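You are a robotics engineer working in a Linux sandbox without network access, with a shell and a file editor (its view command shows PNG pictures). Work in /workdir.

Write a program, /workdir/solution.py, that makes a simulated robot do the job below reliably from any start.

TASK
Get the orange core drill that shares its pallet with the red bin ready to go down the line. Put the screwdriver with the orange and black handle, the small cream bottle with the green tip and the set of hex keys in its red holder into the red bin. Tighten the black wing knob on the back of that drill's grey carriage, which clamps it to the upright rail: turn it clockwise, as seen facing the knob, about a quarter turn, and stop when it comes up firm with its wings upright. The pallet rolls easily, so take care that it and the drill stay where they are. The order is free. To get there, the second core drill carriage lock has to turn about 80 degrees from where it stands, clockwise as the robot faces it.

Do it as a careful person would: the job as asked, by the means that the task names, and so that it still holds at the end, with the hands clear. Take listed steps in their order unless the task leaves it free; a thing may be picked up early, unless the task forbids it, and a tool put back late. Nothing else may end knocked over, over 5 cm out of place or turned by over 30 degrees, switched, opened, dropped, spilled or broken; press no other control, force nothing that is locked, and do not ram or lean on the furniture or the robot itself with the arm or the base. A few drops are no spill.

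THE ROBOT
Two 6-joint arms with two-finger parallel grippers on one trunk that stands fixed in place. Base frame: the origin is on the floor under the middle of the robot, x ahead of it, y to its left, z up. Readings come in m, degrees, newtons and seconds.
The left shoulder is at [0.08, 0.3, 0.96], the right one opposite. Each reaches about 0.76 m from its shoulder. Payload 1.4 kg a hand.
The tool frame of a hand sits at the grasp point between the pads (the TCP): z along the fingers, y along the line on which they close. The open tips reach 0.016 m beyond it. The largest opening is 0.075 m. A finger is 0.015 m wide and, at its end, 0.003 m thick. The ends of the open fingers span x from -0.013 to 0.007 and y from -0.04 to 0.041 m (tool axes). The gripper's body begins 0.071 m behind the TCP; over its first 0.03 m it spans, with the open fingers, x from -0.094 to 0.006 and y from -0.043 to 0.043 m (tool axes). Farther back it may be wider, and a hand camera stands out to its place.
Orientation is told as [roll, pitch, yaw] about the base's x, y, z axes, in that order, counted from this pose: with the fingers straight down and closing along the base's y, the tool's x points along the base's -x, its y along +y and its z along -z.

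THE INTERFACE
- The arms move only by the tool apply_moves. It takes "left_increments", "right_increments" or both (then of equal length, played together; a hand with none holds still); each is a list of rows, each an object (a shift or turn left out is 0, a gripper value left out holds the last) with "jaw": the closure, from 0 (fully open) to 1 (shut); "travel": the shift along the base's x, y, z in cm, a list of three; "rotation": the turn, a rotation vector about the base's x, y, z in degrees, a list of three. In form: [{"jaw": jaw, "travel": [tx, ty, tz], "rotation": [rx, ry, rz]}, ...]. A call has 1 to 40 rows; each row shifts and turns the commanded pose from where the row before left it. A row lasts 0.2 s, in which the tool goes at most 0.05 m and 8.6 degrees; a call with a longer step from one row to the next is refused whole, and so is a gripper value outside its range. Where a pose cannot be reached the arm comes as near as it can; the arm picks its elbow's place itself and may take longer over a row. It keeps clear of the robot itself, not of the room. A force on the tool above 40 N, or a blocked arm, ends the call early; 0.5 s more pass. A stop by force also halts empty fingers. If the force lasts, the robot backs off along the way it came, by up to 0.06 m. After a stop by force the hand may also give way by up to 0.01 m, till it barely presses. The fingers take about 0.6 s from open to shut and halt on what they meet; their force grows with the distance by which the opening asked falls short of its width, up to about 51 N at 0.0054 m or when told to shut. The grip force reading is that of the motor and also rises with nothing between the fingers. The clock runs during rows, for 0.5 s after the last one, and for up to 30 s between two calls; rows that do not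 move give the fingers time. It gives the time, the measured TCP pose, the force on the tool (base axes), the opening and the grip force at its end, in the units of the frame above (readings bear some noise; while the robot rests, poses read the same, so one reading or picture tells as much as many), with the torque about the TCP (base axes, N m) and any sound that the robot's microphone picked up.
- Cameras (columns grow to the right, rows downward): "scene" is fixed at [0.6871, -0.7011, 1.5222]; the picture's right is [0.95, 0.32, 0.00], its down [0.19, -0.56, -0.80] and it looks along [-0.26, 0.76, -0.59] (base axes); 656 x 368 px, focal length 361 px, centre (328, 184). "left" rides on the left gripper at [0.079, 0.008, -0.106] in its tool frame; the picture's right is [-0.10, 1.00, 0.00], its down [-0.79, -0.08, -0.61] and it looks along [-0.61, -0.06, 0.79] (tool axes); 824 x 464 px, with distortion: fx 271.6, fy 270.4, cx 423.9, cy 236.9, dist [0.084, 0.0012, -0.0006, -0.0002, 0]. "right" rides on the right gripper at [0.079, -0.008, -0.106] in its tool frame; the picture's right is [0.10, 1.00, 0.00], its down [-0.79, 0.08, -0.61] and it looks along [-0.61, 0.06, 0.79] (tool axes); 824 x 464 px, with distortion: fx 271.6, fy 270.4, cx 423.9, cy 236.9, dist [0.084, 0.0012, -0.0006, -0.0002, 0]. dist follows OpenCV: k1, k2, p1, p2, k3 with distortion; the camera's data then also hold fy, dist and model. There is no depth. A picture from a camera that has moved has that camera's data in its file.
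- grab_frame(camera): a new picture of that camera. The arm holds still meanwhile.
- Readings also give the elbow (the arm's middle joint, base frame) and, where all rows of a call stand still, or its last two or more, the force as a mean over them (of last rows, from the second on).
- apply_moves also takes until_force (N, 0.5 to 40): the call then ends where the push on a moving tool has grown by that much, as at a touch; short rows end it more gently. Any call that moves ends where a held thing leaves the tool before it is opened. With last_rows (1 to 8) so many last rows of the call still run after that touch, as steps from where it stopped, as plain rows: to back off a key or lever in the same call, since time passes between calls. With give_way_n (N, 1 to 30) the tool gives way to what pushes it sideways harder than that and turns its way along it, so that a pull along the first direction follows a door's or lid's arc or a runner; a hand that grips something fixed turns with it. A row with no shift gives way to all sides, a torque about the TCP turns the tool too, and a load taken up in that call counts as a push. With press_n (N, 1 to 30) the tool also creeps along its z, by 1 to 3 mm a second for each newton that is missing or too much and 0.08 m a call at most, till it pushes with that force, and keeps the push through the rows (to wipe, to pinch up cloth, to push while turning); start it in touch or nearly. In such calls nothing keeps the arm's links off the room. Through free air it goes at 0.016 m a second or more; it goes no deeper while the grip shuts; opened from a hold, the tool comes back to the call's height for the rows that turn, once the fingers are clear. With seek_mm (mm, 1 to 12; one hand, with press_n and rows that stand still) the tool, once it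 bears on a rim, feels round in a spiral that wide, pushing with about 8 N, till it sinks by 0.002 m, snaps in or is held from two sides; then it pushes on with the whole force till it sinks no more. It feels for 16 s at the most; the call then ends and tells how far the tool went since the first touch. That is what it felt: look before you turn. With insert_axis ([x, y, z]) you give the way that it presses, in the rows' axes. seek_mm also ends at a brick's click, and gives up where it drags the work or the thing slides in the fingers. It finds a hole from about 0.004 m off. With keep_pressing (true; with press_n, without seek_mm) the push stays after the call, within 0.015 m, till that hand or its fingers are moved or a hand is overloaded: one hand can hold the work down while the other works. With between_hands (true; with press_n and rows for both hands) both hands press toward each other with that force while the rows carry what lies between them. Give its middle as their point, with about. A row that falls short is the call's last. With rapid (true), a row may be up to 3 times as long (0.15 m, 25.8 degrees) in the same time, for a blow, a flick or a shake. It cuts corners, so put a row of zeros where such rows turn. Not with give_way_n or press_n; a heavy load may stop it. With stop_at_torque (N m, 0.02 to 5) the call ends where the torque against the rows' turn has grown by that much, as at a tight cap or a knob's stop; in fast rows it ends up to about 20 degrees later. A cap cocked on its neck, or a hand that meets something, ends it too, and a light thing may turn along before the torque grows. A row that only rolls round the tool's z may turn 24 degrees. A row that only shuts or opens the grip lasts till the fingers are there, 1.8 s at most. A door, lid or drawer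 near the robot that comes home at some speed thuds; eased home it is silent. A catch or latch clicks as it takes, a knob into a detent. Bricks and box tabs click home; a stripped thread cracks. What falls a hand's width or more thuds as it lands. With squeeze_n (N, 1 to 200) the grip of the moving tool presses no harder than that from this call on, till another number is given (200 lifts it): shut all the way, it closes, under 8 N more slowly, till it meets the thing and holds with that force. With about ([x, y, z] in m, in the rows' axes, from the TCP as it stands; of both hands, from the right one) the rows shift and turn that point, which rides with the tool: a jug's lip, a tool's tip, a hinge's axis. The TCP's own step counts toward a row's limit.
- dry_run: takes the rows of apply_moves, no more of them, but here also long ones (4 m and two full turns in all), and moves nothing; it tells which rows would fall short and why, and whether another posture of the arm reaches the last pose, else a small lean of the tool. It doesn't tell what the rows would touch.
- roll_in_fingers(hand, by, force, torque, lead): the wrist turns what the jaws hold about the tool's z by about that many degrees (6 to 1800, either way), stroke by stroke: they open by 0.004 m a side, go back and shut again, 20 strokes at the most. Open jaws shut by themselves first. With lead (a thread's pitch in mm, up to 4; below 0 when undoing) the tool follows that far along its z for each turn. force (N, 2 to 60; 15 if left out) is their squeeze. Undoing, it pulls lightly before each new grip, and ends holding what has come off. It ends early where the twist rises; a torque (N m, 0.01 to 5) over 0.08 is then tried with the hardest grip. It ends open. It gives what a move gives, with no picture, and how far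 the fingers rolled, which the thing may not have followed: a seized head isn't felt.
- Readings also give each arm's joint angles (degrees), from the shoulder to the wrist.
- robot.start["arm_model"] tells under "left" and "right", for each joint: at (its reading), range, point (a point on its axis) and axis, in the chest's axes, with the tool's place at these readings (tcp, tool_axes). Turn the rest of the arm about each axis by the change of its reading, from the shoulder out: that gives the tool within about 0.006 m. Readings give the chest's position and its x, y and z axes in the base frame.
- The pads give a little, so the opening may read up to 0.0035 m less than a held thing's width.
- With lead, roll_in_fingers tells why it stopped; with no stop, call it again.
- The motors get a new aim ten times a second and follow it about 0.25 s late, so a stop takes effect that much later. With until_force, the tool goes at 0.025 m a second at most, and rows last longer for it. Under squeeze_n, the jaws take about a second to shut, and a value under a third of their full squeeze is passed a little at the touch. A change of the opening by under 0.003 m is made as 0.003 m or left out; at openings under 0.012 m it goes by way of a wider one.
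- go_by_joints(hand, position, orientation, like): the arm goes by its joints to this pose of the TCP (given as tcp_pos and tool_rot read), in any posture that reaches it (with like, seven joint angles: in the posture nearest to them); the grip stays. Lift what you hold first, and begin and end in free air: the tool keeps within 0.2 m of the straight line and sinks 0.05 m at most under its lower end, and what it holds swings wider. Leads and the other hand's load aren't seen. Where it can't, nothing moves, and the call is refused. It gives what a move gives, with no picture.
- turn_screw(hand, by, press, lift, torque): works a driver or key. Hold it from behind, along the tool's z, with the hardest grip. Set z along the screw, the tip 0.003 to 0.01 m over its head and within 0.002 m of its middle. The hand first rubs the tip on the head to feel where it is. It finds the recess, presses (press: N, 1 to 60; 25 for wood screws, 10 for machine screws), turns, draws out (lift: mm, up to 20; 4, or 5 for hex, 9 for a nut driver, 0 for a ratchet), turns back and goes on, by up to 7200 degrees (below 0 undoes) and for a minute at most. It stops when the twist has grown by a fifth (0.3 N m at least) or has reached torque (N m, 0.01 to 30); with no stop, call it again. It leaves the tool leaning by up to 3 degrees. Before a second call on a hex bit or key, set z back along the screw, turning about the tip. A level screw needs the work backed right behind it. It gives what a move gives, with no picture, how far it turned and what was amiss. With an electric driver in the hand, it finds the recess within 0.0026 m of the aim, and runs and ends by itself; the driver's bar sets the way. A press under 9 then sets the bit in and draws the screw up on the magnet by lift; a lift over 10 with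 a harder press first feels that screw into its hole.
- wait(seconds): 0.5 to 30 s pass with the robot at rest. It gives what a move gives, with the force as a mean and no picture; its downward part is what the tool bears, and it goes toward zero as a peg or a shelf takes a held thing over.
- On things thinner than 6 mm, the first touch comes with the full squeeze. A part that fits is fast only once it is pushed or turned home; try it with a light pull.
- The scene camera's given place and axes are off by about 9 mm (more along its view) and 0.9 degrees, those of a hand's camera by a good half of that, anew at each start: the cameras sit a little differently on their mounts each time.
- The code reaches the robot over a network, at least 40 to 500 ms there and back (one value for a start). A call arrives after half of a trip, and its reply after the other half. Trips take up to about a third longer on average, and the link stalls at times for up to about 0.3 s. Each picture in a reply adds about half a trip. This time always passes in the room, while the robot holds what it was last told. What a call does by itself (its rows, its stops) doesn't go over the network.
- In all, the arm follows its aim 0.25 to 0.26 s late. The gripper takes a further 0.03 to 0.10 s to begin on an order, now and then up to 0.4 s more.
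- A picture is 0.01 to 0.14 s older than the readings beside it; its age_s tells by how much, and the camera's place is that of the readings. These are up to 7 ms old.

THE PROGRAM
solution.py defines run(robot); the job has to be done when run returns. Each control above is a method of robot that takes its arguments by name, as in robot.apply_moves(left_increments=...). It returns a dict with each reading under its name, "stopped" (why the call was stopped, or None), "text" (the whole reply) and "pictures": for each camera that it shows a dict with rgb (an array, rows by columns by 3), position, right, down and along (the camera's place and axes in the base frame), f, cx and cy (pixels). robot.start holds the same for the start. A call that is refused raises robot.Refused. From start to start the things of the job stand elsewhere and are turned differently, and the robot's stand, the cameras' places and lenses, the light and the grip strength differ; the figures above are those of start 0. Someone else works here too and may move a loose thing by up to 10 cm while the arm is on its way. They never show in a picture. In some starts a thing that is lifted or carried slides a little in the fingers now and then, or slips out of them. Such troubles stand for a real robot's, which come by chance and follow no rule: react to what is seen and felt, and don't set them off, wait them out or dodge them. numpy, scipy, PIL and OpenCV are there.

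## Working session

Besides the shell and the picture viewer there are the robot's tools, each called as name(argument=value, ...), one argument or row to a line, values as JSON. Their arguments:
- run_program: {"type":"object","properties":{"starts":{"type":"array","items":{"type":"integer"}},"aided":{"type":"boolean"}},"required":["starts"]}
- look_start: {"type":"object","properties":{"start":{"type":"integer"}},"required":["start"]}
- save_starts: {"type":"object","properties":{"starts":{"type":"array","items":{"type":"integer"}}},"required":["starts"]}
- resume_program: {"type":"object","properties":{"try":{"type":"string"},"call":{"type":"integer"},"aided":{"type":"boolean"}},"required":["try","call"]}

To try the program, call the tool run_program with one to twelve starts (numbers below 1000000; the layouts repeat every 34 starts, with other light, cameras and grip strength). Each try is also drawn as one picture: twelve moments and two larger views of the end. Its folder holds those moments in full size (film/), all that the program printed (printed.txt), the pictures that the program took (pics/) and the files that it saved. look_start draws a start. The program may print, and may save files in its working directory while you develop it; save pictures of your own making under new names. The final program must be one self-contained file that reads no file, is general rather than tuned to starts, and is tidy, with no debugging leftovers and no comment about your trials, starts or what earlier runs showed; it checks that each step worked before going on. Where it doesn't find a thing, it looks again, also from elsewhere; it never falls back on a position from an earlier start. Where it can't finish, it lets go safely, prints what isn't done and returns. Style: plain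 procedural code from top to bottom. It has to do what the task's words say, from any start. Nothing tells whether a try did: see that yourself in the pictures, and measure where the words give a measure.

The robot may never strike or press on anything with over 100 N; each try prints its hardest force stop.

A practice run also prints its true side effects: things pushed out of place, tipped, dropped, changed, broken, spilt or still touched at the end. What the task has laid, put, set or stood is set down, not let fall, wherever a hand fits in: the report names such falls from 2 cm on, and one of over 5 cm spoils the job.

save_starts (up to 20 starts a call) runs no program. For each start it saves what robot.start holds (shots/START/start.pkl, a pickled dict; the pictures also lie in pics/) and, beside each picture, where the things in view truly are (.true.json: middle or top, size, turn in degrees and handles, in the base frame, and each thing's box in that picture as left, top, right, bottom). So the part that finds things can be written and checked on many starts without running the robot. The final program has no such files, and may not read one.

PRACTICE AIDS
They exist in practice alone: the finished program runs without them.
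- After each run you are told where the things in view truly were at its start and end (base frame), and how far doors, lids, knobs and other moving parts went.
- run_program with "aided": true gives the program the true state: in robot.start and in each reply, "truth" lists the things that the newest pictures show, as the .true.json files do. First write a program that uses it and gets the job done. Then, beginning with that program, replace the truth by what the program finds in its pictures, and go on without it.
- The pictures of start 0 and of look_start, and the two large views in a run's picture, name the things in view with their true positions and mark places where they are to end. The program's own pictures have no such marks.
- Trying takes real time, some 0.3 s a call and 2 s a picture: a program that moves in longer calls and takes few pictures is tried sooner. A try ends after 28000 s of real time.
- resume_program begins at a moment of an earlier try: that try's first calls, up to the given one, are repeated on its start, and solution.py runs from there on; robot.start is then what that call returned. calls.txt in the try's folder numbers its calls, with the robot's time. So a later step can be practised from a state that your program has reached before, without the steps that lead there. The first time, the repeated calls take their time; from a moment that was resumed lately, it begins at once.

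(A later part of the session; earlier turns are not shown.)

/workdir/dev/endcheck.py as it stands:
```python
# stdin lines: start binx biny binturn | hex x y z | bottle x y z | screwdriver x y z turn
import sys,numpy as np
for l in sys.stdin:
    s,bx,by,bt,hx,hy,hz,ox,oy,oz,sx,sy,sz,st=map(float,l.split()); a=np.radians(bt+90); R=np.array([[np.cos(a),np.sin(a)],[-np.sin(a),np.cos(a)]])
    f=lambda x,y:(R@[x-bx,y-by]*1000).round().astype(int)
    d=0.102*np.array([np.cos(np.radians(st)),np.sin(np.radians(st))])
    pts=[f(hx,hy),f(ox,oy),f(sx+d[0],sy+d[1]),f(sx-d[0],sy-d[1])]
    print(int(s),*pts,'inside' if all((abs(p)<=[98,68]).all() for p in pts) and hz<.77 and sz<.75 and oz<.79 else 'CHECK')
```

run_program(
  starts=[3038,3039,3040,3041,3042,3043,3044,3045,3046,3047,3048,3049],
)

```text
start 3038: the program ran to its end; ended at 252 s after 122 calls; force stops 0; side effects: none; picture: runs/032_start3038/film.png
truly, at the start (base frame, m): hex key set middle [0.493, -0.073, 0.734], turned 34.0 degrees; parts bin middle [0.534, 0.145, 0.755], turned 154.0 degrees; threadlock bottle middle [0.607, -0.07, 0.782], turned -179.0 degrees; cross screwdriver middle [0.655, -0.241, 0.735], turned 11.0 degrees; second core drill carriage lock middle [0.704, -0.042, 1.094], turned to 90.0 degrees (shut 0.0, open 180.0)
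truly, at the end (base frame, m): hex key set middle [0.499, 0.133, 0.738], turned 74.0 degrees; parts bin middle [0.534, 0.146, 0.755], turned 154.0 degrees; threadlock bottle middle [0.588, 0.178, 0.786], turned -157.0 degrees; cross screwdriver middle [0.545, 0.151, 0.74], turned 95.0 degrees; second core drill carriage lock middle [0.704, -0.042, 1.093], turned to 180.0 degrees (shut 0.0, open 180.0)
truly, parts that move: second core drill carriage lock turns from 0 (shut) to 180 (open) degrees: 90 at the start, 90 to 180 on the way, 180 at the end; second core drill feed shaft turns from 0 (shut) to 360 (open) degrees: 1.3 at the start, 1.3 to 2.4 on the way, 2.4 at the end; second core drill switch turns from -25 (shut) to 25 (open) degrees: -25 at the start, -25 to -25 on the way, -25 at the end; second core drill carriage slides from 0 (shut) to 256 (open) mm: -0.3 at the start, -0.6 to -0.3 on the way, -0.6 at the end; second core drill water valve turns from 0 (shut) to 80 (open) degrees: 0 at the start, 0 to 0.1 on the way, 0.1 at the end; second pallet turntable turns from 0 (shut) to 360 (open) degrees: -0 at the start, -0.1 to -0 on the way, -0.1 at the end; conveyor roller turns from 0 (shut) to 360 (open) degrees: -0 at the start, -0 to 0.5 on the way, 0.5 at the end; conveyor roller turns from 0 (shut) to 360 (open) degrees: -0 at the start, -0 to 0.5 on the way, 0.5 at the end

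start 3039: the program ran to its end; ended at 355 s after 142 calls; force stops 0; side effects: none; picture: runs/032_start3039/film.png
truly, at the start (base frame, m): hex key set middle [0.431, -0.068, 0.734], turned 13.0 degrees; parts bin middle [0.504, 0.068, 0.755], turned -101.0 degrees; threadlock bottle middle [0.458, -0.261, 0.782], turned -142.0 degrees; cross screwdriver middle [0.556, -0.244, 0.735], turned 71.0 degrees; second core drill carriage lock middle [0.654, -0.092, 1.094], turned to 90.0 degrees (shut 0.0, open 180.0); core drill middle [0.77, -0.09, 1.13], turned 1.0 degrees; conveyor roller middle [0.745, -0.315, 0.637], turned to -0.0 degrees (shut 0.0, open 360.0); conveyor roller middle [0.745, 0.312, 0.637], turned to -0.0 degrees (shut 0.0, open 360.0); second pallet turntable middle [0.745, -0.11, 0.708], turned to -0.0 degrees (shut 0.0, open 360.0); conveyor roller middle [0.745, -0.19, 0.637], turned to -0.0 degrees (shut 0.0, open 360.0); conveyor roller middle [0.745, 0.185, 0.637], turned to -0.0 degrees (shut 0.0, open 360.0); conveyor roller middle [0.745, -0.44, 0.637], turned to 0.0 degrees (shut 0.0, open 360.0); conveyor roller middle [0.745, 0.437, 0.637], turned to -0.0 degrees (shut 0.0, open 360.0)
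truly, at the end (base frame, m): hex key set middle [0.553, 0.06, 0.745], turned -79.0 degrees; parts bin middle [0.504, 0.068, 0.755], turned -101.0 degrees; threadlock bottle middle [0.462, 0.063, 0.786], turned 5.0 degrees; cross screwdriver middle [0.51, 0.073, 0.739], turned -40.0 degrees; second core drill carriage lock middle [0.654, -0.092, 1.093], turned to 180.0 degrees (shut 0.0, open 180.0); core drill middle [0.8, 0.565, 1.13], turned -2.0 degrees; third pallet turntable middle [0.745, 0.552, 0.708], turned to -0.0 degrees (shut 0.0, open 360.0)
truly, parts that move: second core drill carriage lock turns from 0 (shut) to 180 (open) degrees: 90 at the start, 90 to 180 on the way, 180 at the end; conveyor roller turns from 0 (shut) to 360 (open) degrees: -0 at the start, -0.2 to -0 on the way, -0.2 at the end; conveyor roller turns from 0 (shut) to 360 (open) degrees: -0 at the start, -0 to -0 on the way, -0 at the end; second pallet turntable turns from 0 (shut) to 360 (open) degrees: -0 at the start, -0 to 0.1 on the way, 0.1 at the end; conveyor roller turns from 0 (shut) to 360 (open) degrees: -0 at the start, -0.2 to -0 on the way, -0.1 at the end; conveyor roller turns from 0 (shut) to 360 (open) degrees: -0 at the start, -0.2 to -0 on the way, -0.1 at the end; conveyor roller turns from 0 (shut) to 360 (open) degrees: 0 at the start, 0 to 0 on the way, 0 at the end; conveyor roller turns from 0 (shut) to 360 (open) degrees: -0 at the start, -0 to -0 on the way, -0 at the end

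start 3040: the program ran to its end; ended at 284 s after 144 calls; force stops 0; side effects: none; picture: runs/032_start3040/film.png
truly, at the start (base frame, m): hex key set middle [0.495, 0.052, 0.734], turned 154.0 degrees; parts bin middle [0.524, 0.19, 0.755], turned 90.0 degrees; threadlock bottle middle [0.512, -0.036, 0.782], turned -130.0 degrees; cross screwdriver middle [0.434, -0.149, 0.735], turned 36.0 degrees; second core drill carriage lock middle [0.604, 0.008, 1.094], turned to 90.0 degrees (shut 0.0, open 180.0); conveyor roller middle [0.695, -0.34, 0.637], turned to 0.0 degrees (shut 0.0, open 360.0); conveyor roller middle [0.695, 0.285, 0.637], turned to -0.0 degrees (shut 0.0, open 360.0); conveyor roller middle [0.695, -0.215, 0.637], turned to -0.0 degrees (shut 0.0, open 360.0); conveyor roller middle [0.695, 0.412, 0.637], turned to -0.0 degrees (shut 0.0, open 360.0); conveyor roller middle [0.695, 0.16, 0.637], turned to -0.0 degrees (shut 0.0, open 360.0); conveyor roller middle [0.695, -0.465, 0.637], turned to 0.0 degrees (shut 0.0, open 360.0); core drill middle [0.72, 0.01, 1.13], turned 1.0 degrees; conveyor roller middle [0.695, -0.09, 0.637], turned to -0.0 degrees (shut 0.0, open 360.0)
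truly, at the end (base frame, m): hex key set middle [0.561, 0.187, 0.746], turned 98.0 degrees; parts bin middle [0.524, 0.19, 0.755], turned 90.0 degrees; threadlock bottle middle [0.483, 0.153, 0.786], turned 172.0 degrees; cross screwdriver middle [0.526, 0.186, 0.739], turned -32.0 degrees; second core drill carriage lock middle [0.604, 0.008, 1.093], turned to 180.0 degrees (shut 0.0, open 180.0); core drill middle [0.75, 0.665, 1.13], turned -2.0 degrees; conveyor roller middle [0.695, -0.465, 0.637], turned to 0.0 degrees (shut 0.0, open 360.0); third pallet turntable middle [0.695, 0.652, 0.708], turned to -0.0 degrees (shut 0.0, open 360.0); conveyor roller middle [0.695, 0.412, 0.637], turned to -0.0 degrees (shut 0.0, open 360.0); conveyor roller middle [0.695, 0.537, 0.637], turned to -0.0 degrees (shut 0.0, open 360.0); conveyor roller middle [0.695, -0.34, 0.637], turned to 0.0 degrees (shut 0.0, open 360.0)
truly, parts that move: second core drill carriage lock turns from 0 (shut) to 180 (open) degrees: 90 at the start, 90 to 180 on the way, 180 at the end; conveyor roller turns from 0 (shut) to 360 (open) degrees: 0 at the start, 0 to 0 on the way, 0 at the end; conveyor roller turns from 0 (shut) to 360 (open) degrees: -0 at the start, -0.2 to -0 on the way, -0.2 at the end; conveyor roller turns from 0 (shut) to 360 (open) degrees: -0 at the start, -0.1 to -0 on the way, -0.1 at the end; conveyor roller turns from 0 (shut) to 360 (open) degrees: -0 at the start, -0 to -0 on the way, -0 at the end; conveyor roller turns from 0 (shut) to 360 (open) degrees: -0 at the start, -0.2 to -0 on the way, -0.2 at the end; conveyor roller turns from 0 (shut) to 360 (open) degrees: 0 at the start, 0 to 0 on the way, 0 at the end; conveyor roller turns from 0 (shut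) to 360 (open) degrees: -0 at the start, -0.2 to -0 on the way, -0.2 at the end

start 3041: the program ran to its end; ended at 345 s after 140 calls; force stops 0; side effects: none; picture: runs/032_start3041/film.png
truly, at the start (base frame, m): hex key set middle [0.57, -0.06, 0.734], turned 0.0 degrees; parts bin middle [0.543, 0.076, 0.755], turned -109.0 degrees; threadlock bottle middle [0.575, -0.118, 0.782], turned -41.0 degrees; cross screwdriver middle [0.588, -0.296, 0.735], turned 104.0 degrees; second core drill carriage lock middle [0.704, -0.092, 1.094], turned to 90.0 degrees (shut 0.0, open 180.0)
truly, at the end (base frame, m): hex key set middle [0.515, 0.06, 0.738], turned -32.0 degrees; parts bin middle [0.543, 0.075, 0.755], turned -109.0 degrees; threadlock bottle middle [0.596, 0.087, 0.786], turned 8.0 degrees; cross screwdriver middle [0.551, 0.084, 0.739], turned -46.0 degrees; second core drill carriage lock middle [0.704, -0.092, 1.093], turned to 180.0 degrees (shut 0.0, open 180.0)
truly, parts that move: second core drill carriage lock turns from 0 (shut) to 180 (open) degrees: 90 at the start, 90 to 180 on the way, 180 at the end; second core drill feed shaft turns from 0 (shut) to 360 (open) degrees: 1.3 at the start, 1.3 to 2.5 on the way, 2.5 at the end; second core drill switch turns from -25 (shut) to 25 (open) degrees: -25 at the start, -25 to -25 on the way, -25 at the end; second core drill carriage slides from 0 (shut) to 256 (open) mm: -0.3 at the start, -0.6 to -0.3 on the way, -0.6 at the end; conveyor roller turns from 0 (shut) to 360 (open) degrees: -0 at the start, -0.7 to -0 on the way, -0.7 at the end; second pallet turntable turns from 0 (shut) to 360 (open) degrees: -0 at the start, -0 to 0.1 on the way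, 0.1 at the end; third core drill carriage lock turns from 0 (shut) to 180 (open) degrees: 0 at the start, 0 to 0 on the way, 0 at the end; second core drill spindle turns from 0 (shut) to 360 (open) degrees: 0 at the start, 0 to 0 on the way, -0 at the end

start 3042: the program ran to its end; ended at 252 s after 118 calls; force stops 0; side effects: none; picture: runs/032_start3042/film.png
truly, at the start (base frame, m): hex key set middle [0.52, 0.04, 0.734], turned 0.0 degrees; parts bin middle [0.504, 0.193, 0.755], turned -58.0 degrees; threadlock bottle middle [0.568, -0.042, 0.782], turned 56.0 degrees; cross screwdriver middle [0.595, -0.219, 0.735], turned 27.0 degrees; second core drill carriage lock middle [0.654, 0.008, 1.094], turned to 90.0 degrees (shut 0.0, open 180.0); conveyor roller middle [0.745, -0.34, 0.637], turned to 0.0 degrees (shut 0.0, open 360.0); conveyor roller middle [0.745, 0.285, 0.637], turned to -0.0 degrees (shut 0.0, open 360.0); conveyor roller middle [0.745, -0.215, 0.637], turned to -0.0 degrees (shut 0.0, open 360.0); conveyor roller middle [0.745, 0.412, 0.637], turned to -0.0 degrees (shut 0.0, open 360.0); conveyor roller middle [0.745, 0.16, 0.637], turned to -0.0 degrees (shut 0.0, open 360.0)
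truly, at the end (base frame, m): hex key set middle [0.545, 0.225, 0.744], turned -39.0 degrees; parts bin middle [0.504, 0.194, 0.755], turned -58.0 degrees; threadlock bottle middle [0.481, 0.148, 0.786], turned 4.0 degrees; cross screwdriver middle [0.511, 0.197, 0.739], turned 1.0 degrees; second core drill carriage lock middle [0.654, 0.008, 1.093], turned to 179.7 degrees (shut 0.0, open 180.0); core drill middle [0.8, 0.665, 1.13], turned -2.0 degrees
truly, parts that move: second core drill carriage lock turns from 0 (shut) to 180 (open) degrees: 90 at the start, 90 to 180 on the way, 179.7 at the end; conveyor roller turns from 0 (shut) to 360 (open) degrees: 0 at the start, 0 to 0 on the way, 0 at the end; conveyor roller turns from 0 (shut) to 360 (open) degrees: -0 at the start, -0 to 0.9 on the way, 0.8 at the end; conveyor roller turns from 0 (shut) to 360 (open) degrees: -0 at the start, -0 to -0 on the way, -0 at the end; conveyor roller turns from 0 (shut) to 360 (open) degrees: -0 at the start, -0 to -0 on the way, -0 at the end; conveyor roller turns from 0 (shut) to 360 (open) degrees: -0 at the start, -0 to 0.9 on the way, 0.8 at the end; second core drill feed shaft turns from 0 (shut) to 360 (open) degrees: 1.3 at the start, 1.3 to 2.2 on the way, 2.2 at the end; second core drill carriage slides from 0 (shut) to 256 (open) mm: -0.3 at the start, -0.5 to -0.3 on the way, -0.5 at the end

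start 3043: the program ran to its end; ended at 286 s after 134 calls; force stops 0; side effects: none; picture: runs/032_start3043/film.png
truly, at the start (base frame, m): hex key set middle [0.603, -0.066, 0.734], turned -3.0 degrees; parts bin middle [0.657, 0.088, 0.755], turned 88.0 degrees; threadlock bottle middle [0.473, -0.123, 0.782], turned -73.0 degrees; cross screwdriver middle [0.55, -0.338, 0.735], turned -8.0 degrees; second core drill carriage lock middle [0.704, -0.092, 1.094], turned to 90.0 degrees (shut 0.0, open 180.0)
truly, at the end (base frame, m): hex key set middle [0.648, 0.12, 0.738], turned 12.0 degrees; parts bin middle [0.657, 0.088, 0.755], turned 88.0 degrees; threadlock bottle middle [0.696, 0.066, 0.786], turned -102.0 degrees; cross screwdriver middle [0.665, 0.084, 0.739], turned 29.0 degrees; second core drill carriage lock middle [0.704, -0.092, 1.093], turned to 180.0 degrees (shut 0.0, open 180.0)
truly, parts that move: second core drill carriage lock turns from 0 (shut) to 180 (open) degrees: 90 at the start, 90 to 180 on the way, 180 at the end; second core drill feed shaft turns from 0 (shut) to 360 (open) degrees: 1.3 at the start, 1.3 to 2.3 on the way, 2.3 at the end; second core drill switch turns from -25 (shut) to 25 (open) degrees: -25 at the start, -25 to -25 on the way, -25 at the end; second core drill carriage slides from 0 (shut) to 256 (open) mm: -0.3 at the start, -0.6 to -0.3 on the way, -0.6 at the end; second pallet turntable turns from 0 (shut) to 360 (open) degrees: -0 at the start, -0.1 to -0 on the way, -0 at the end; conveyor roller turns from 0 (shut) to 360 (open) degrees: -0 at the start, -0 to 0.2 on the way, 0.2 at the end; conveyor roller turns from 0 (shut) to 360 (open) degrees: -0 at the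 start, -0 to 0.2 on the way, 0.2 at the end; third core drill carriage lock turns from 0 (shut) to 180 (open) degrees: 0 at the start, 0 to 0 on the way, 0 at the end

start 3044: the program ran to its end; ended at 294 s after 141 calls; force stops 0; side effects: none; picture: runs/032_start3044/film.png
truly, at the start (base frame, m): hex key set middle [0.492, 0.047, 0.734], turned -151.0 degrees; parts bin middle [0.573, 0.207, 0.755], turned 108.0 degrees; threadlock bottle middle [0.57, -0.032, 0.782], turned 76.0 degrees; cross screwdriver middle [0.597, -0.21, 0.735], turned 11.0 degrees; second core drill carriage lock middle [0.654, 0.008, 1.094], turned to 90.0 degrees (shut 0.0, open 180.0); conveyor roller middle [0.745, 0.285, 0.637], turned to -0.0 degrees (shut 0.0, open 360.0); conveyor roller middle [0.745, -0.34, 0.637], turned to 0.0 degrees (shut 0.0, open 360.0); conveyor roller middle [0.745, -0.215, 0.637], turned to -0.0 degrees (shut 0.0, open 360.0); conveyor roller middle [0.745, 0.412, 0.637], turned to -0.0 degrees (shut 0.0, open 360.0); conveyor roller middle [0.745, 0.16, 0.637], turned to -0.0 degrees (shut 0.0, open 360.0)
truly, at the end (base frame, m): hex key set middle [0.611, 0.221, 0.743], turned 136.0 degrees; parts bin middle [0.573, 0.207, 0.755], turned 108.0 degrees; threadlock bottle middle [0.541, 0.168, 0.786], turned 20.0 degrees; cross screwdriver middle [0.569, 0.2, 0.739], turned -16.0 degrees; second core drill carriage lock middle [0.654, 0.008, 1.093], turned to 180.0 degrees (shut 0.0, open 180.0); third core drill carriage lock middle [0.684, 0.669, 1.09], turned to 0.0 degrees (shut 0.0, open 180.0); core drill middle [0.8, 0.665, 1.13], turned -2.0 degrees
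truly, parts that move: second core drill carriage lock turns from 0 (shut) to 180 (open) degrees: 90 at the start, 90 to 180 on the way, 180 at the end; conveyor roller turns from 0 (shut) to 360 (open) degrees: -0 at the start, -0 to 0.6 on the way, 0.5 at the end; conveyor roller turns from 0 (shut) to 360 (open) degrees: 0 at the start, 0 to 0 on the way, 0 at the end; conveyor roller turns from 0 (shut) to 360 (open) degrees: -0 at the start, -0 to 0.6 on the way, 0.5 at the end; conveyor roller turns from 0 (shut) to 360 (open) degrees: -0 at the start, -0 to -0 on the way, -0 at the end; conveyor roller turns from 0 (shut) to 360 (open) degrees: -0 at the start, -0 to -0 on the way, -0 at the end; second core drill feed shaft turns from 0 (shut) to 360 (open) degrees: 1.3 at the start, 1.3 to 2.3 on the way, 2.3 at the end; second core drill carriage slides from 0 (shut) to 256 (open) mm: -0.3 at the start, -0.6 to -0.3 on the way, -0.6 at the end

start 3045: the program ran to its end; ended at 352 s after 166 calls; force stops 0; side effects: none; picture: runs/032_start3045/film.png
truly, at the start (base frame, m): hex key set middle [0.441, -0.116, 0.734], turned -57.0 degrees; parts bin middle [0.588, 0.131, 0.755], turned -95.0 degrees; threadlock bottle middle [0.622, -0.079, 0.782], turned 117.0 degrees; cross screwdriver middle [0.58, -0.225, 0.735], turned -101.0 degrees; second core drill carriage lock middle [0.654, -0.092, 1.094], turned to 90.0 degrees (shut 0.0, open 180.0); core drill middle [0.77, -0.09, 1.13], turned 1.0 degrees; conveyor roller middle [0.745, -0.315, 0.637], turned to -0.0 degrees (shut 0.0, open 360.0); conveyor roller middle [0.745, 0.312, 0.637], turned to -0.0 degrees (shut 0.0, open 360.0); second pallet turntable middle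 [0.745, -0.11, 0.708], turned to -0.0 degrees (shut 0.0, open 360.0); conveyor roller middle [0.745, -0.19, 0.637], turned to -0.0 degrees (shut 0.0, open 360.0); conveyor roller middle [0.745, 0.185, 0.637], turned to -0.0 degrees (shut 0.0, open 360.0); line pallet middle [0.745, -0.11, 0.672], turned 0.0 degrees; conveyor roller middle [0.745, 0.437, 0.637], turned to -0.0 degrees (shut 0.0, open 360.0); conveyor roller middle [0.745, -0.44, 0.637], turned to 0.0 degrees (shut 0.0, open 360.0)
truly, at the end (base frame, m): hex key set middle [0.632, 0.126, 0.746], turned 52.0 degrees; parts bin middle [0.588, 0.131, 0.755], turned -95.0 degrees; threadlock bottle middle [0.538, 0.119, 0.786], turned 152.0 degrees; cross screwdriver middle [0.592, 0.131, 0.739], turned -40.0 degrees; second core drill carriage lock middle [0.654, -0.092, 1.093], turned to 180.0 degrees (shut 0.0, open 180.0); core drill middle [0.8, 0.565, 1.13], turned -2.0 degrees; third pallet turntable middle [0.745, 0.552, 0.708], turned to -0.0 degrees (shut 0.0, open 360.0)
truly, parts that move: second core drill carriage lock turns from 0 (shut) to 180 (open) degrees: 90 at the start, 90 to 180 on the way, 180 at the end; conveyor roller turns from 0 (shut) to 360 (open) degrees: -0 at the start, -0 to 0.1 on the way, 0.1 at the end; conveyor roller turns from 0 (shut) to 360 (open) degrees: -0 at the start, -0 to -0 on the way, -0 at the end; second pallet turntable turns from 0 (shut) to 360 (open) degrees: -0 at the start, -0 to -0 on the way, 0 at the end; conveyor roller turns from 0 (shut) to 360 (open) degrees: -0 at the start, -0 to 0.1 on the way, 0.1 at the end; conveyor roller turns from 0 (shut) to 360 (open) degrees: -0 at the start, -0 to 0.1 on the way, 0.1 at the end; conveyor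 roller turns from 0 (shut) to 360 (open) degrees: -0 at the start, -0 to -0 on the way, -0 at the end; conveyor roller turns from 0 (shut) to 360 (open) degrees: 0 at the start, 0 to 0 on the way, 0 at the end
Trying again: the place of the bottle has changed.

start 3046: the program ran to its end; ended at 304 s after 141 calls; force stops 0; side effects: none; picture: runs/032_start3046/film.png
truly, at the start (base frame, m): hex key set middle [0.435, 0.001, 0.734], turned -120.0 degrees; parts bin middle [0.522, 0.209, 0.755], turned 143.0 degrees; threadlock bottle middle [0.571, -0.03, 0.782], turned 96.0 degrees; cross screwdriver middle [0.472, -0.186, 0.735], turned -176.0 degrees; second core drill carriage lock middle [0.654, 0.008, 1.094], turned to 90.0 degrees (shut 0.0, open 180.0); conveyor roller middle [0.745, 0.285, 0.637], turned to -0.0 degrees (shut 0.0, open 360.0); conveyor roller middle [0.745, -0.34, 0.637], turned to 0.0 degrees (shut 0.0, open 360.0); conveyor roller middle [0.745, -0.215, 0.637], turned to -0.0 degrees (shut 0.0, open 360.0); conveyor roller middle [0.745, 0.412, 0.637], turned to -0.0 degrees (shut 0.0, open 360.0); conveyor roller middle [0.745, 0.16, 0.637], turned to -0.0 degrees (shut 0.0, open 360.0)
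truly, at the end (base frame, m): hex key set middle [0.524, 0.164, 0.738], turned 45.0 degrees; parts bin middle [0.522, 0.208, 0.755], turned 143.0 degrees; threadlock bottle middle [0.54, 0.254, 0.786], turned 95.0 degrees; cross screwdriver middle [0.525, 0.212, 0.739], turned 20.0 degrees; second core drill carriage lock middle [0.654, 0.007, 1.093], turned to 180.0 degrees (shut 0.0, open 180.0); core drill middle [0.8, 0.665, 1.13], turned -2.0 degrees
truly, parts that move: second core drill carriage lock turns from 0 (shut) to 180 (open) degrees: 90 at the start, 90 to 180 on the way, 180 at the end; conveyor roller turns from 0 (shut) to 360 (open) degrees: -0 at the start, -1.7 to -0 on the way, -1.7 at the end; conveyor roller turns from 0 (shut) to 360 (open) degrees: 0 at the start, 0 to 0 on the way, 0 at the end; conveyor roller turns from 0 (shut) to 360 (open) degrees: -0 at the start, -1.7 to -0 on the way, -1.7 at the end; conveyor roller turns from 0 (shut) to 360 (open) degrees: -0 at the start, -0 to -0 on the way, -0 at the end; conveyor roller turns from 0 (shut) to 360 (open) degrees: -0 at the start, -0 to -0 on the way, -0 at the end; second core drill feed shaft turns from 0 (shut) to 360 (open) degrees: 1.3 at the start, 1.3 to 2.3 on the way, 2.3 at the end; second core drill switch turns from -25 (shut) to 25 (open) degrees: -25 at the start, -25 to -25 on the way, -25 at the end

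start 3047: the program ran to its end; ended at 269 s after 118 calls; force stops 0; side effects: none; picture: runs/032_start3047/film.png
truly, at the start (base frame, m): hex key set middle [0.648, -0.006, 0.734], turned -44.0 degrees; parts bin middle [0.529, 0.184, 0.755], turned -53.0 degrees; threadlock bottle middle [0.534, -0.174, 0.782], turned 115.0 degrees; cross screwdriver middle [0.58, -0.1, 0.735], turned 0.0 degrees; second core drill carriage lock middle [0.704, 0.008, 1.094], turned to 90.0 degrees (shut 0.0, open 180.0)
truly, at the end (base frame, m): hex key set middle [0.573, 0.209, 0.746], turned -21.0 degrees; parts bin middle [0.529, 0.182, 0.755], turned -53.0 degrees; threadlock bottle middle [0.481, 0.179, 0.786], turned -172.0 degrees; cross screwdriver middle [0.531, 0.19, 0.739], turned 67.0 degrees; second core drill carriage lock middle [0.704, 0.006, 1.093], turned to 180.0 degrees (shut 0.0, open 180.0)
truly, parts that move: second core drill carriage lock turns from 0 (shut) to 180 (open) degrees: 90 at the start, 90 to 180 on the way, 180 at the end; second core drill feed shaft turns from 0 (shut) to 360 (open) degrees: 1.3 at the start, 1.3 to 2.4 on the way, 2.4 at the end; second core drill switch turns from -25 (shut) to 25 (open) degrees: -25 at the start, -25 to -25 on the way, -25 at the end; second core drill carriage slides from 0 (shut) to 256 (open) mm: -0.3 at the start, -0.6 to -0.3 on the way, -0.6 at the end; second core drill water valve turns from 0 (shut) to 80 (open) degrees: 0 at the start, 0 to 0.1 on the way, 0.1 at the end; second pallet turntable turns from 0 (shut) to 360 (open) degrees: -0 at the start, -0 to -0 on the way, 0 at the end; conveyor roller turns from 0 (shut) to 360 (open) degrees: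 -0 at the start, -3.7 to -0 on the way, -3.7 at the end; second core drill spindle turns from 0 (shut) to 360 (open) degrees: 0 at the start, 0 to 0 on the way, 0 at the end

start 3048: the program ran to its end; ended at 295 s after 143 calls; force stops 0; side effects: none; picture: runs/032_start3048/film.png
truly, at the start (base frame, m): hex key set middle [0.449, 0.037, 0.734], turned -9.0 degrees; parts bin middle [0.488, 0.219, 0.755], turned -6.0 degrees; threadlock bottle middle [0.558, -0.038, 0.782], turned -180.0 degrees; cross screwdriver middle [0.525, -0.227, 0.735], turned 134.0 degrees; second core drill carriage lock middle [0.604, 0.008, 1.094], turned to 90.0 degrees (shut 0.0, open 180.0); conveyor roller middle [0.695, 0.285, 0.637], turned to -0.0 degrees (shut 0.0, open 360.0); conveyor roller middle [0.695, -0.34, 0.637], turned to 0.0 degrees (shut 0.0, open 360.0); conveyor roller middle [0.695, -0.215, 0.637], turned to -0.0 degrees (shut 0.0, open 360.0); conveyor roller middle [0.695, 0.412, 0.637], turned to -0.0 degrees (shut 0.0, open 360.0); conveyor roller middle [0.695, 0.16, 0.637], turned to -0.0 degrees (shut 0.0, open 360.0); conveyor roller middle [0.695, -0.465, 0.637], turned to 0.0 degrees (shut 0.0, open 360.0); core drill middle [0.72, 0.01, 1.13], turned 1.0 degrees; conveyor roller middle [0.695, -0.09, 0.637], turned to -0.0 degrees (shut 0.0, open 360.0)
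truly, at the end (base frame, m): hex key set middle [0.49, 0.254, 0.747], turned -50.0 degrees; parts bin middle [0.488, 0.219, 0.755], turned -6.0 degrees; threadlock bottle middle [0.514, 0.164, 0.786], turned -175.0 degrees; cross screwdriver middle [0.488, 0.221, 0.739], turned 50.0 degrees; second core drill carriage lock middle [0.604, 0.008, 1.093], turned to 179.9 degrees (shut 0.0, open 180.0); core drill middle [0.75, 0.665, 1.13], turned -2.0 degrees; conveyor roller middle [0.695, -0.465, 0.637], turned to 0.0 degrees (shut 0.0, open 360.0); conveyor roller middle [0.695, 0.412, 0.637], turned to 0.0 degrees (shut 0.0, open 360.0); third pallet turntable middle [0.695, 0.652, 0.708], turned to 0.0 degrees (shut 0.0, open 360.0); conveyor roller middle [0.695, 0.537, 0.637], turned to 0.0 degrees (shut 0.0, open 360.0); conveyor roller middle [0.695, -0.34, 0.637], turned to 0.0 degrees (shut 0.0, open 360.0); first core drill carriage lock middle [0.604, -0.795, 1.09], turned to 0.0 degrees (shut 0.0, open 180.0)
truly, parts that move: second core drill carriage lock turns from 0 (shut) to 180 (open) degrees: 90 at the start, 90 to 180 on the way, 179.9 at the end; conveyor roller turns from 0 (shut) to 360 (open) degrees: -0 at the start, -0 to 0.1 on the way, 0.1 at the end; conveyor roller turns from 0 (shut) to 360 (open) degrees: 0 at the start, 0 to 0 on the way, 0 at the end; conveyor roller turns from 0 (shut) to 360 (open) degrees: -0 at the start, -0 to 0.1 on the way, 0.1 at the end; conveyor roller turns from 0 (shut) to 360 (open) degrees: -0 at the start, -0 to -0 on the way, 0 at the end; conveyor roller turns from 0 (shut) to 360 (open) degrees: -0 at the start, -0 to 0.1 on the way, 0.1 at the end; conveyor roller turns from 0 (shut) to 360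 (open) degrees: 0 at the start, 0 to 0 on the way, 0 at the end; conveyor roller turns from 0 (shut) to 360 (open) degrees: -0 at the start, -0 to 0.1 on the way, 0.1 at the end

start 3049: the program ran to its end; ended at 308 s after 144 calls; force stops 0; side effects: none; picture: runs/032_start3049/film.png
truly, at the start (base frame, m): hex key set middle [0.48, -0.038, 0.734], turned 18.0 degrees; parts bin middle [0.473, 0.135, 0.755], turned 177.0 degrees; threadlock bottle middle [0.586, -0.073, 0.782], turned 79.0 degrees; cross screwdriver middle [0.438, -0.193, 0.735], turned 66.0 degrees; second core drill carriage lock middle [0.604, -0.042, 1.094], turned to 90.0 degrees (shut 0.0, open 180.0); conveyor roller middle [0.695, -0.265, 0.637], turned to -0.0 degrees (shut 0.0, open 360.0); conveyor roller middle [0.695, 0.362, 0.637], turned to -0.0 degrees (shut 0.0, open 360.0); conveyor roller middle [0.695, 0.235, 0.637], turned to -0.0 degrees (shut 0.0, open 360.0); conveyor roller middle [0.695, -0.39, 0.637], turned to 0.0 degrees (shut 0.0, open 360.0); core drill middle [0.72, -0.04, 1.13], turned 1.0 degrees; conveyor roller middle [0.695, -0.14, 0.637], turned to -0.0 degrees (shut 0.0, open 360.0); second pallet turntable middle [0.695, -0.06, 0.708], turned to -0.0 degrees (shut 0.0, open 360.0); conveyor roller middle [0.695, 0.487, 0.637], turned to -0.0 degrees (shut 0.0, open 360.0); conveyor roller middle [0.695, 0.11, 0.637], turned to -0.0 degrees (shut 0.0, open 360.0); line pallet middle [0.695, -0.06, 0.672], turned 0.0 degrees; conveyor roller middle [0.695, -0.515, 0.637], turned to 0.0 degrees (shut 0.0, open 360.0)
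truly, at the end (base frame, m): hex key set middle [0.447, 0.108, 0.738], turned 97.0 degrees; parts bin middle [0.473, 0.135, 0.755], turned 177.0 degrees; threadlock bottle middle [0.507, 0.189, 0.786], turned 103.0 degrees; cross screwdriver middle [0.481, 0.138, 0.739], turned 116.0 degrees; second core drill carriage lock middle [0.604, -0.042, 1.093], turned to 180.0 degrees (shut 0.0, open 180.0); core drill middle [0.75, 0.615, 1.13], turned -2.0 degrees; third pallet turntable middle [0.695, 0.602, 0.708], turned to -0.0 degrees (shut 0.0, open 360.0); conveyor roller middle [0.695, -0.39, 0.637], turned to 0.0 degrees (shut 0.0, open 360.0); conveyor roller middle [0.695, -0.515, 0.637], turned to 0.0 degrees (shut 0.0, open 360.0); conveyor roller middle [0.695, 0.487, 0.637], turned to -0.0 degrees (shut 0.0, open 360.0); conveyor roller middle [0.695, 0.362, 0.637], turned to -0.0 degrees (shut 0.0, open 360.0); line pallet middle [0.695, 0.602, 0.672], turned 0.0 degrees
truly, parts that move: second core drill carriage lock turns from 0 (shut) to 180 (open) degrees: 90 at the start, 90 to 180 on the way, 180 at the end; conveyor roller turns from 0 (shut) to 360 (open) degrees: -0 at the start, -0 to 0.1 on the way, 0.1 at the end; conveyor roller turns from 0 (shut) to 360 (open) degrees: -0 at the start, -0 to -0 on the way, -0 at the end; conveyor roller turns from 0 (shut) to 360 (open) degrees: -0 at the start, -0 to 0.1 on the way, 0.1 at the end; conveyor roller turns from 0 (shut) to 360 (open) degrees: 0 at the start, 0 to 0 on the way, 0 at the end; conveyor roller turns from 0 (shut) to 360 (open) degrees: -0 at the start, -0 to 0.1 on the way, 0.1 at the end; second pallet turntable turns from 0 (shut) to 360 (open) degrees: -0 at the start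, -0 to -0 on the way, 0 at the end; conveyor roller turns from 0 (shut) to 360 (open) degrees: -0 at the start, -0 to -0 on the way, -0 at the end
Trying again: the place of the screwdriver has changed.
```

```bash
cd /workdir && python dev/endcheck.py <<'E'
3038 0.534 0.146 154 0.499 0.133 0.738 0.588 0.178 0.786 0.545 0.151 0.74 95
3039 0.504 0.068 -101 0.553 0.06 0.745 0.462 0.063 0.786 0.51 0.073 0.739 -40
3040 0.524 0.19 90 0.561 0.187 0.746 0.483 0.153 0.786 0.526 0.186 0.739 -32
3041 0.543 0.075 -109 0.515 0.06 0.738 0.596 0.087 0.786 0.551 0.084 0.739 -46
3042 0.504 0.194 -58 0.545 0.225 0.744 0.481 0.148 0.786 0.511 0.197 0.739 1
3043 0.657 0.088 88 0.648 0.12 0.738 0.696 0.066 0.786 0.665 0.084 0.739 29
3044 0.573 0.207 108 0.611 0.221 0.743 0.541 0.168 0.786 0.569 0.2 0.739 -16
3045 0.588 0.131 -95 0.632 0.126 0.746 0.538 0.119 0.786 0.592 0.131 0.739 -40
3046 0.522 0.208 143 0.524 0.164 0.738 0.54 0.254 0.786 0.525 0.212 0.739 20
3047 0.529 0.182 -53 0.573 0.209 0.746 0.481 0.179 0.786 0.531 0.19 0.739 67
3048 0.488 0.219 -6 0.49 0.254 0.747 0.514 0.164 0.786 0.488 0.221 0.739 50
3049 0.473 0.135 177 0.447 0.108 0.738 0.507 0.189 0.786 0.481 0.138 0.739 116
E
```

```text
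3038 [ 27 -26] [-52  35] [-97 -45] [78 60] inside
3039 [50  1] [-40 -13] [ 94 -43] [-84  56] inside
3040 [-37   3] [41 37] [-89  58] [ 85 -50] inside
3041 [-22 -23] [46 29] [ 96 -35] [-86  57] inside
3042 [51  5] [-44 -27] [ 95 -54] [-80  51] inside
3043 [ 10 -32] [-40  21] [-96 -49] [79 56] inside
3044 [-40  -2] [42 27] [-79  62] [ 91 -52] inside
3045 [44 -1] [-49 -16] [ 88 -58] [-80  59] inside
3046 [34 28] [-48 -13] [-91  56] [ 81 -56] inside
3047 [51 -5] [-40  26] [95 56] [-82 -46] inside
3048 [35  2] [-52 -32] [ 87 -57] [-83  57] inside
3049 [ 28 -25] [-56  31] [-93 -42] [86 57] inside
```

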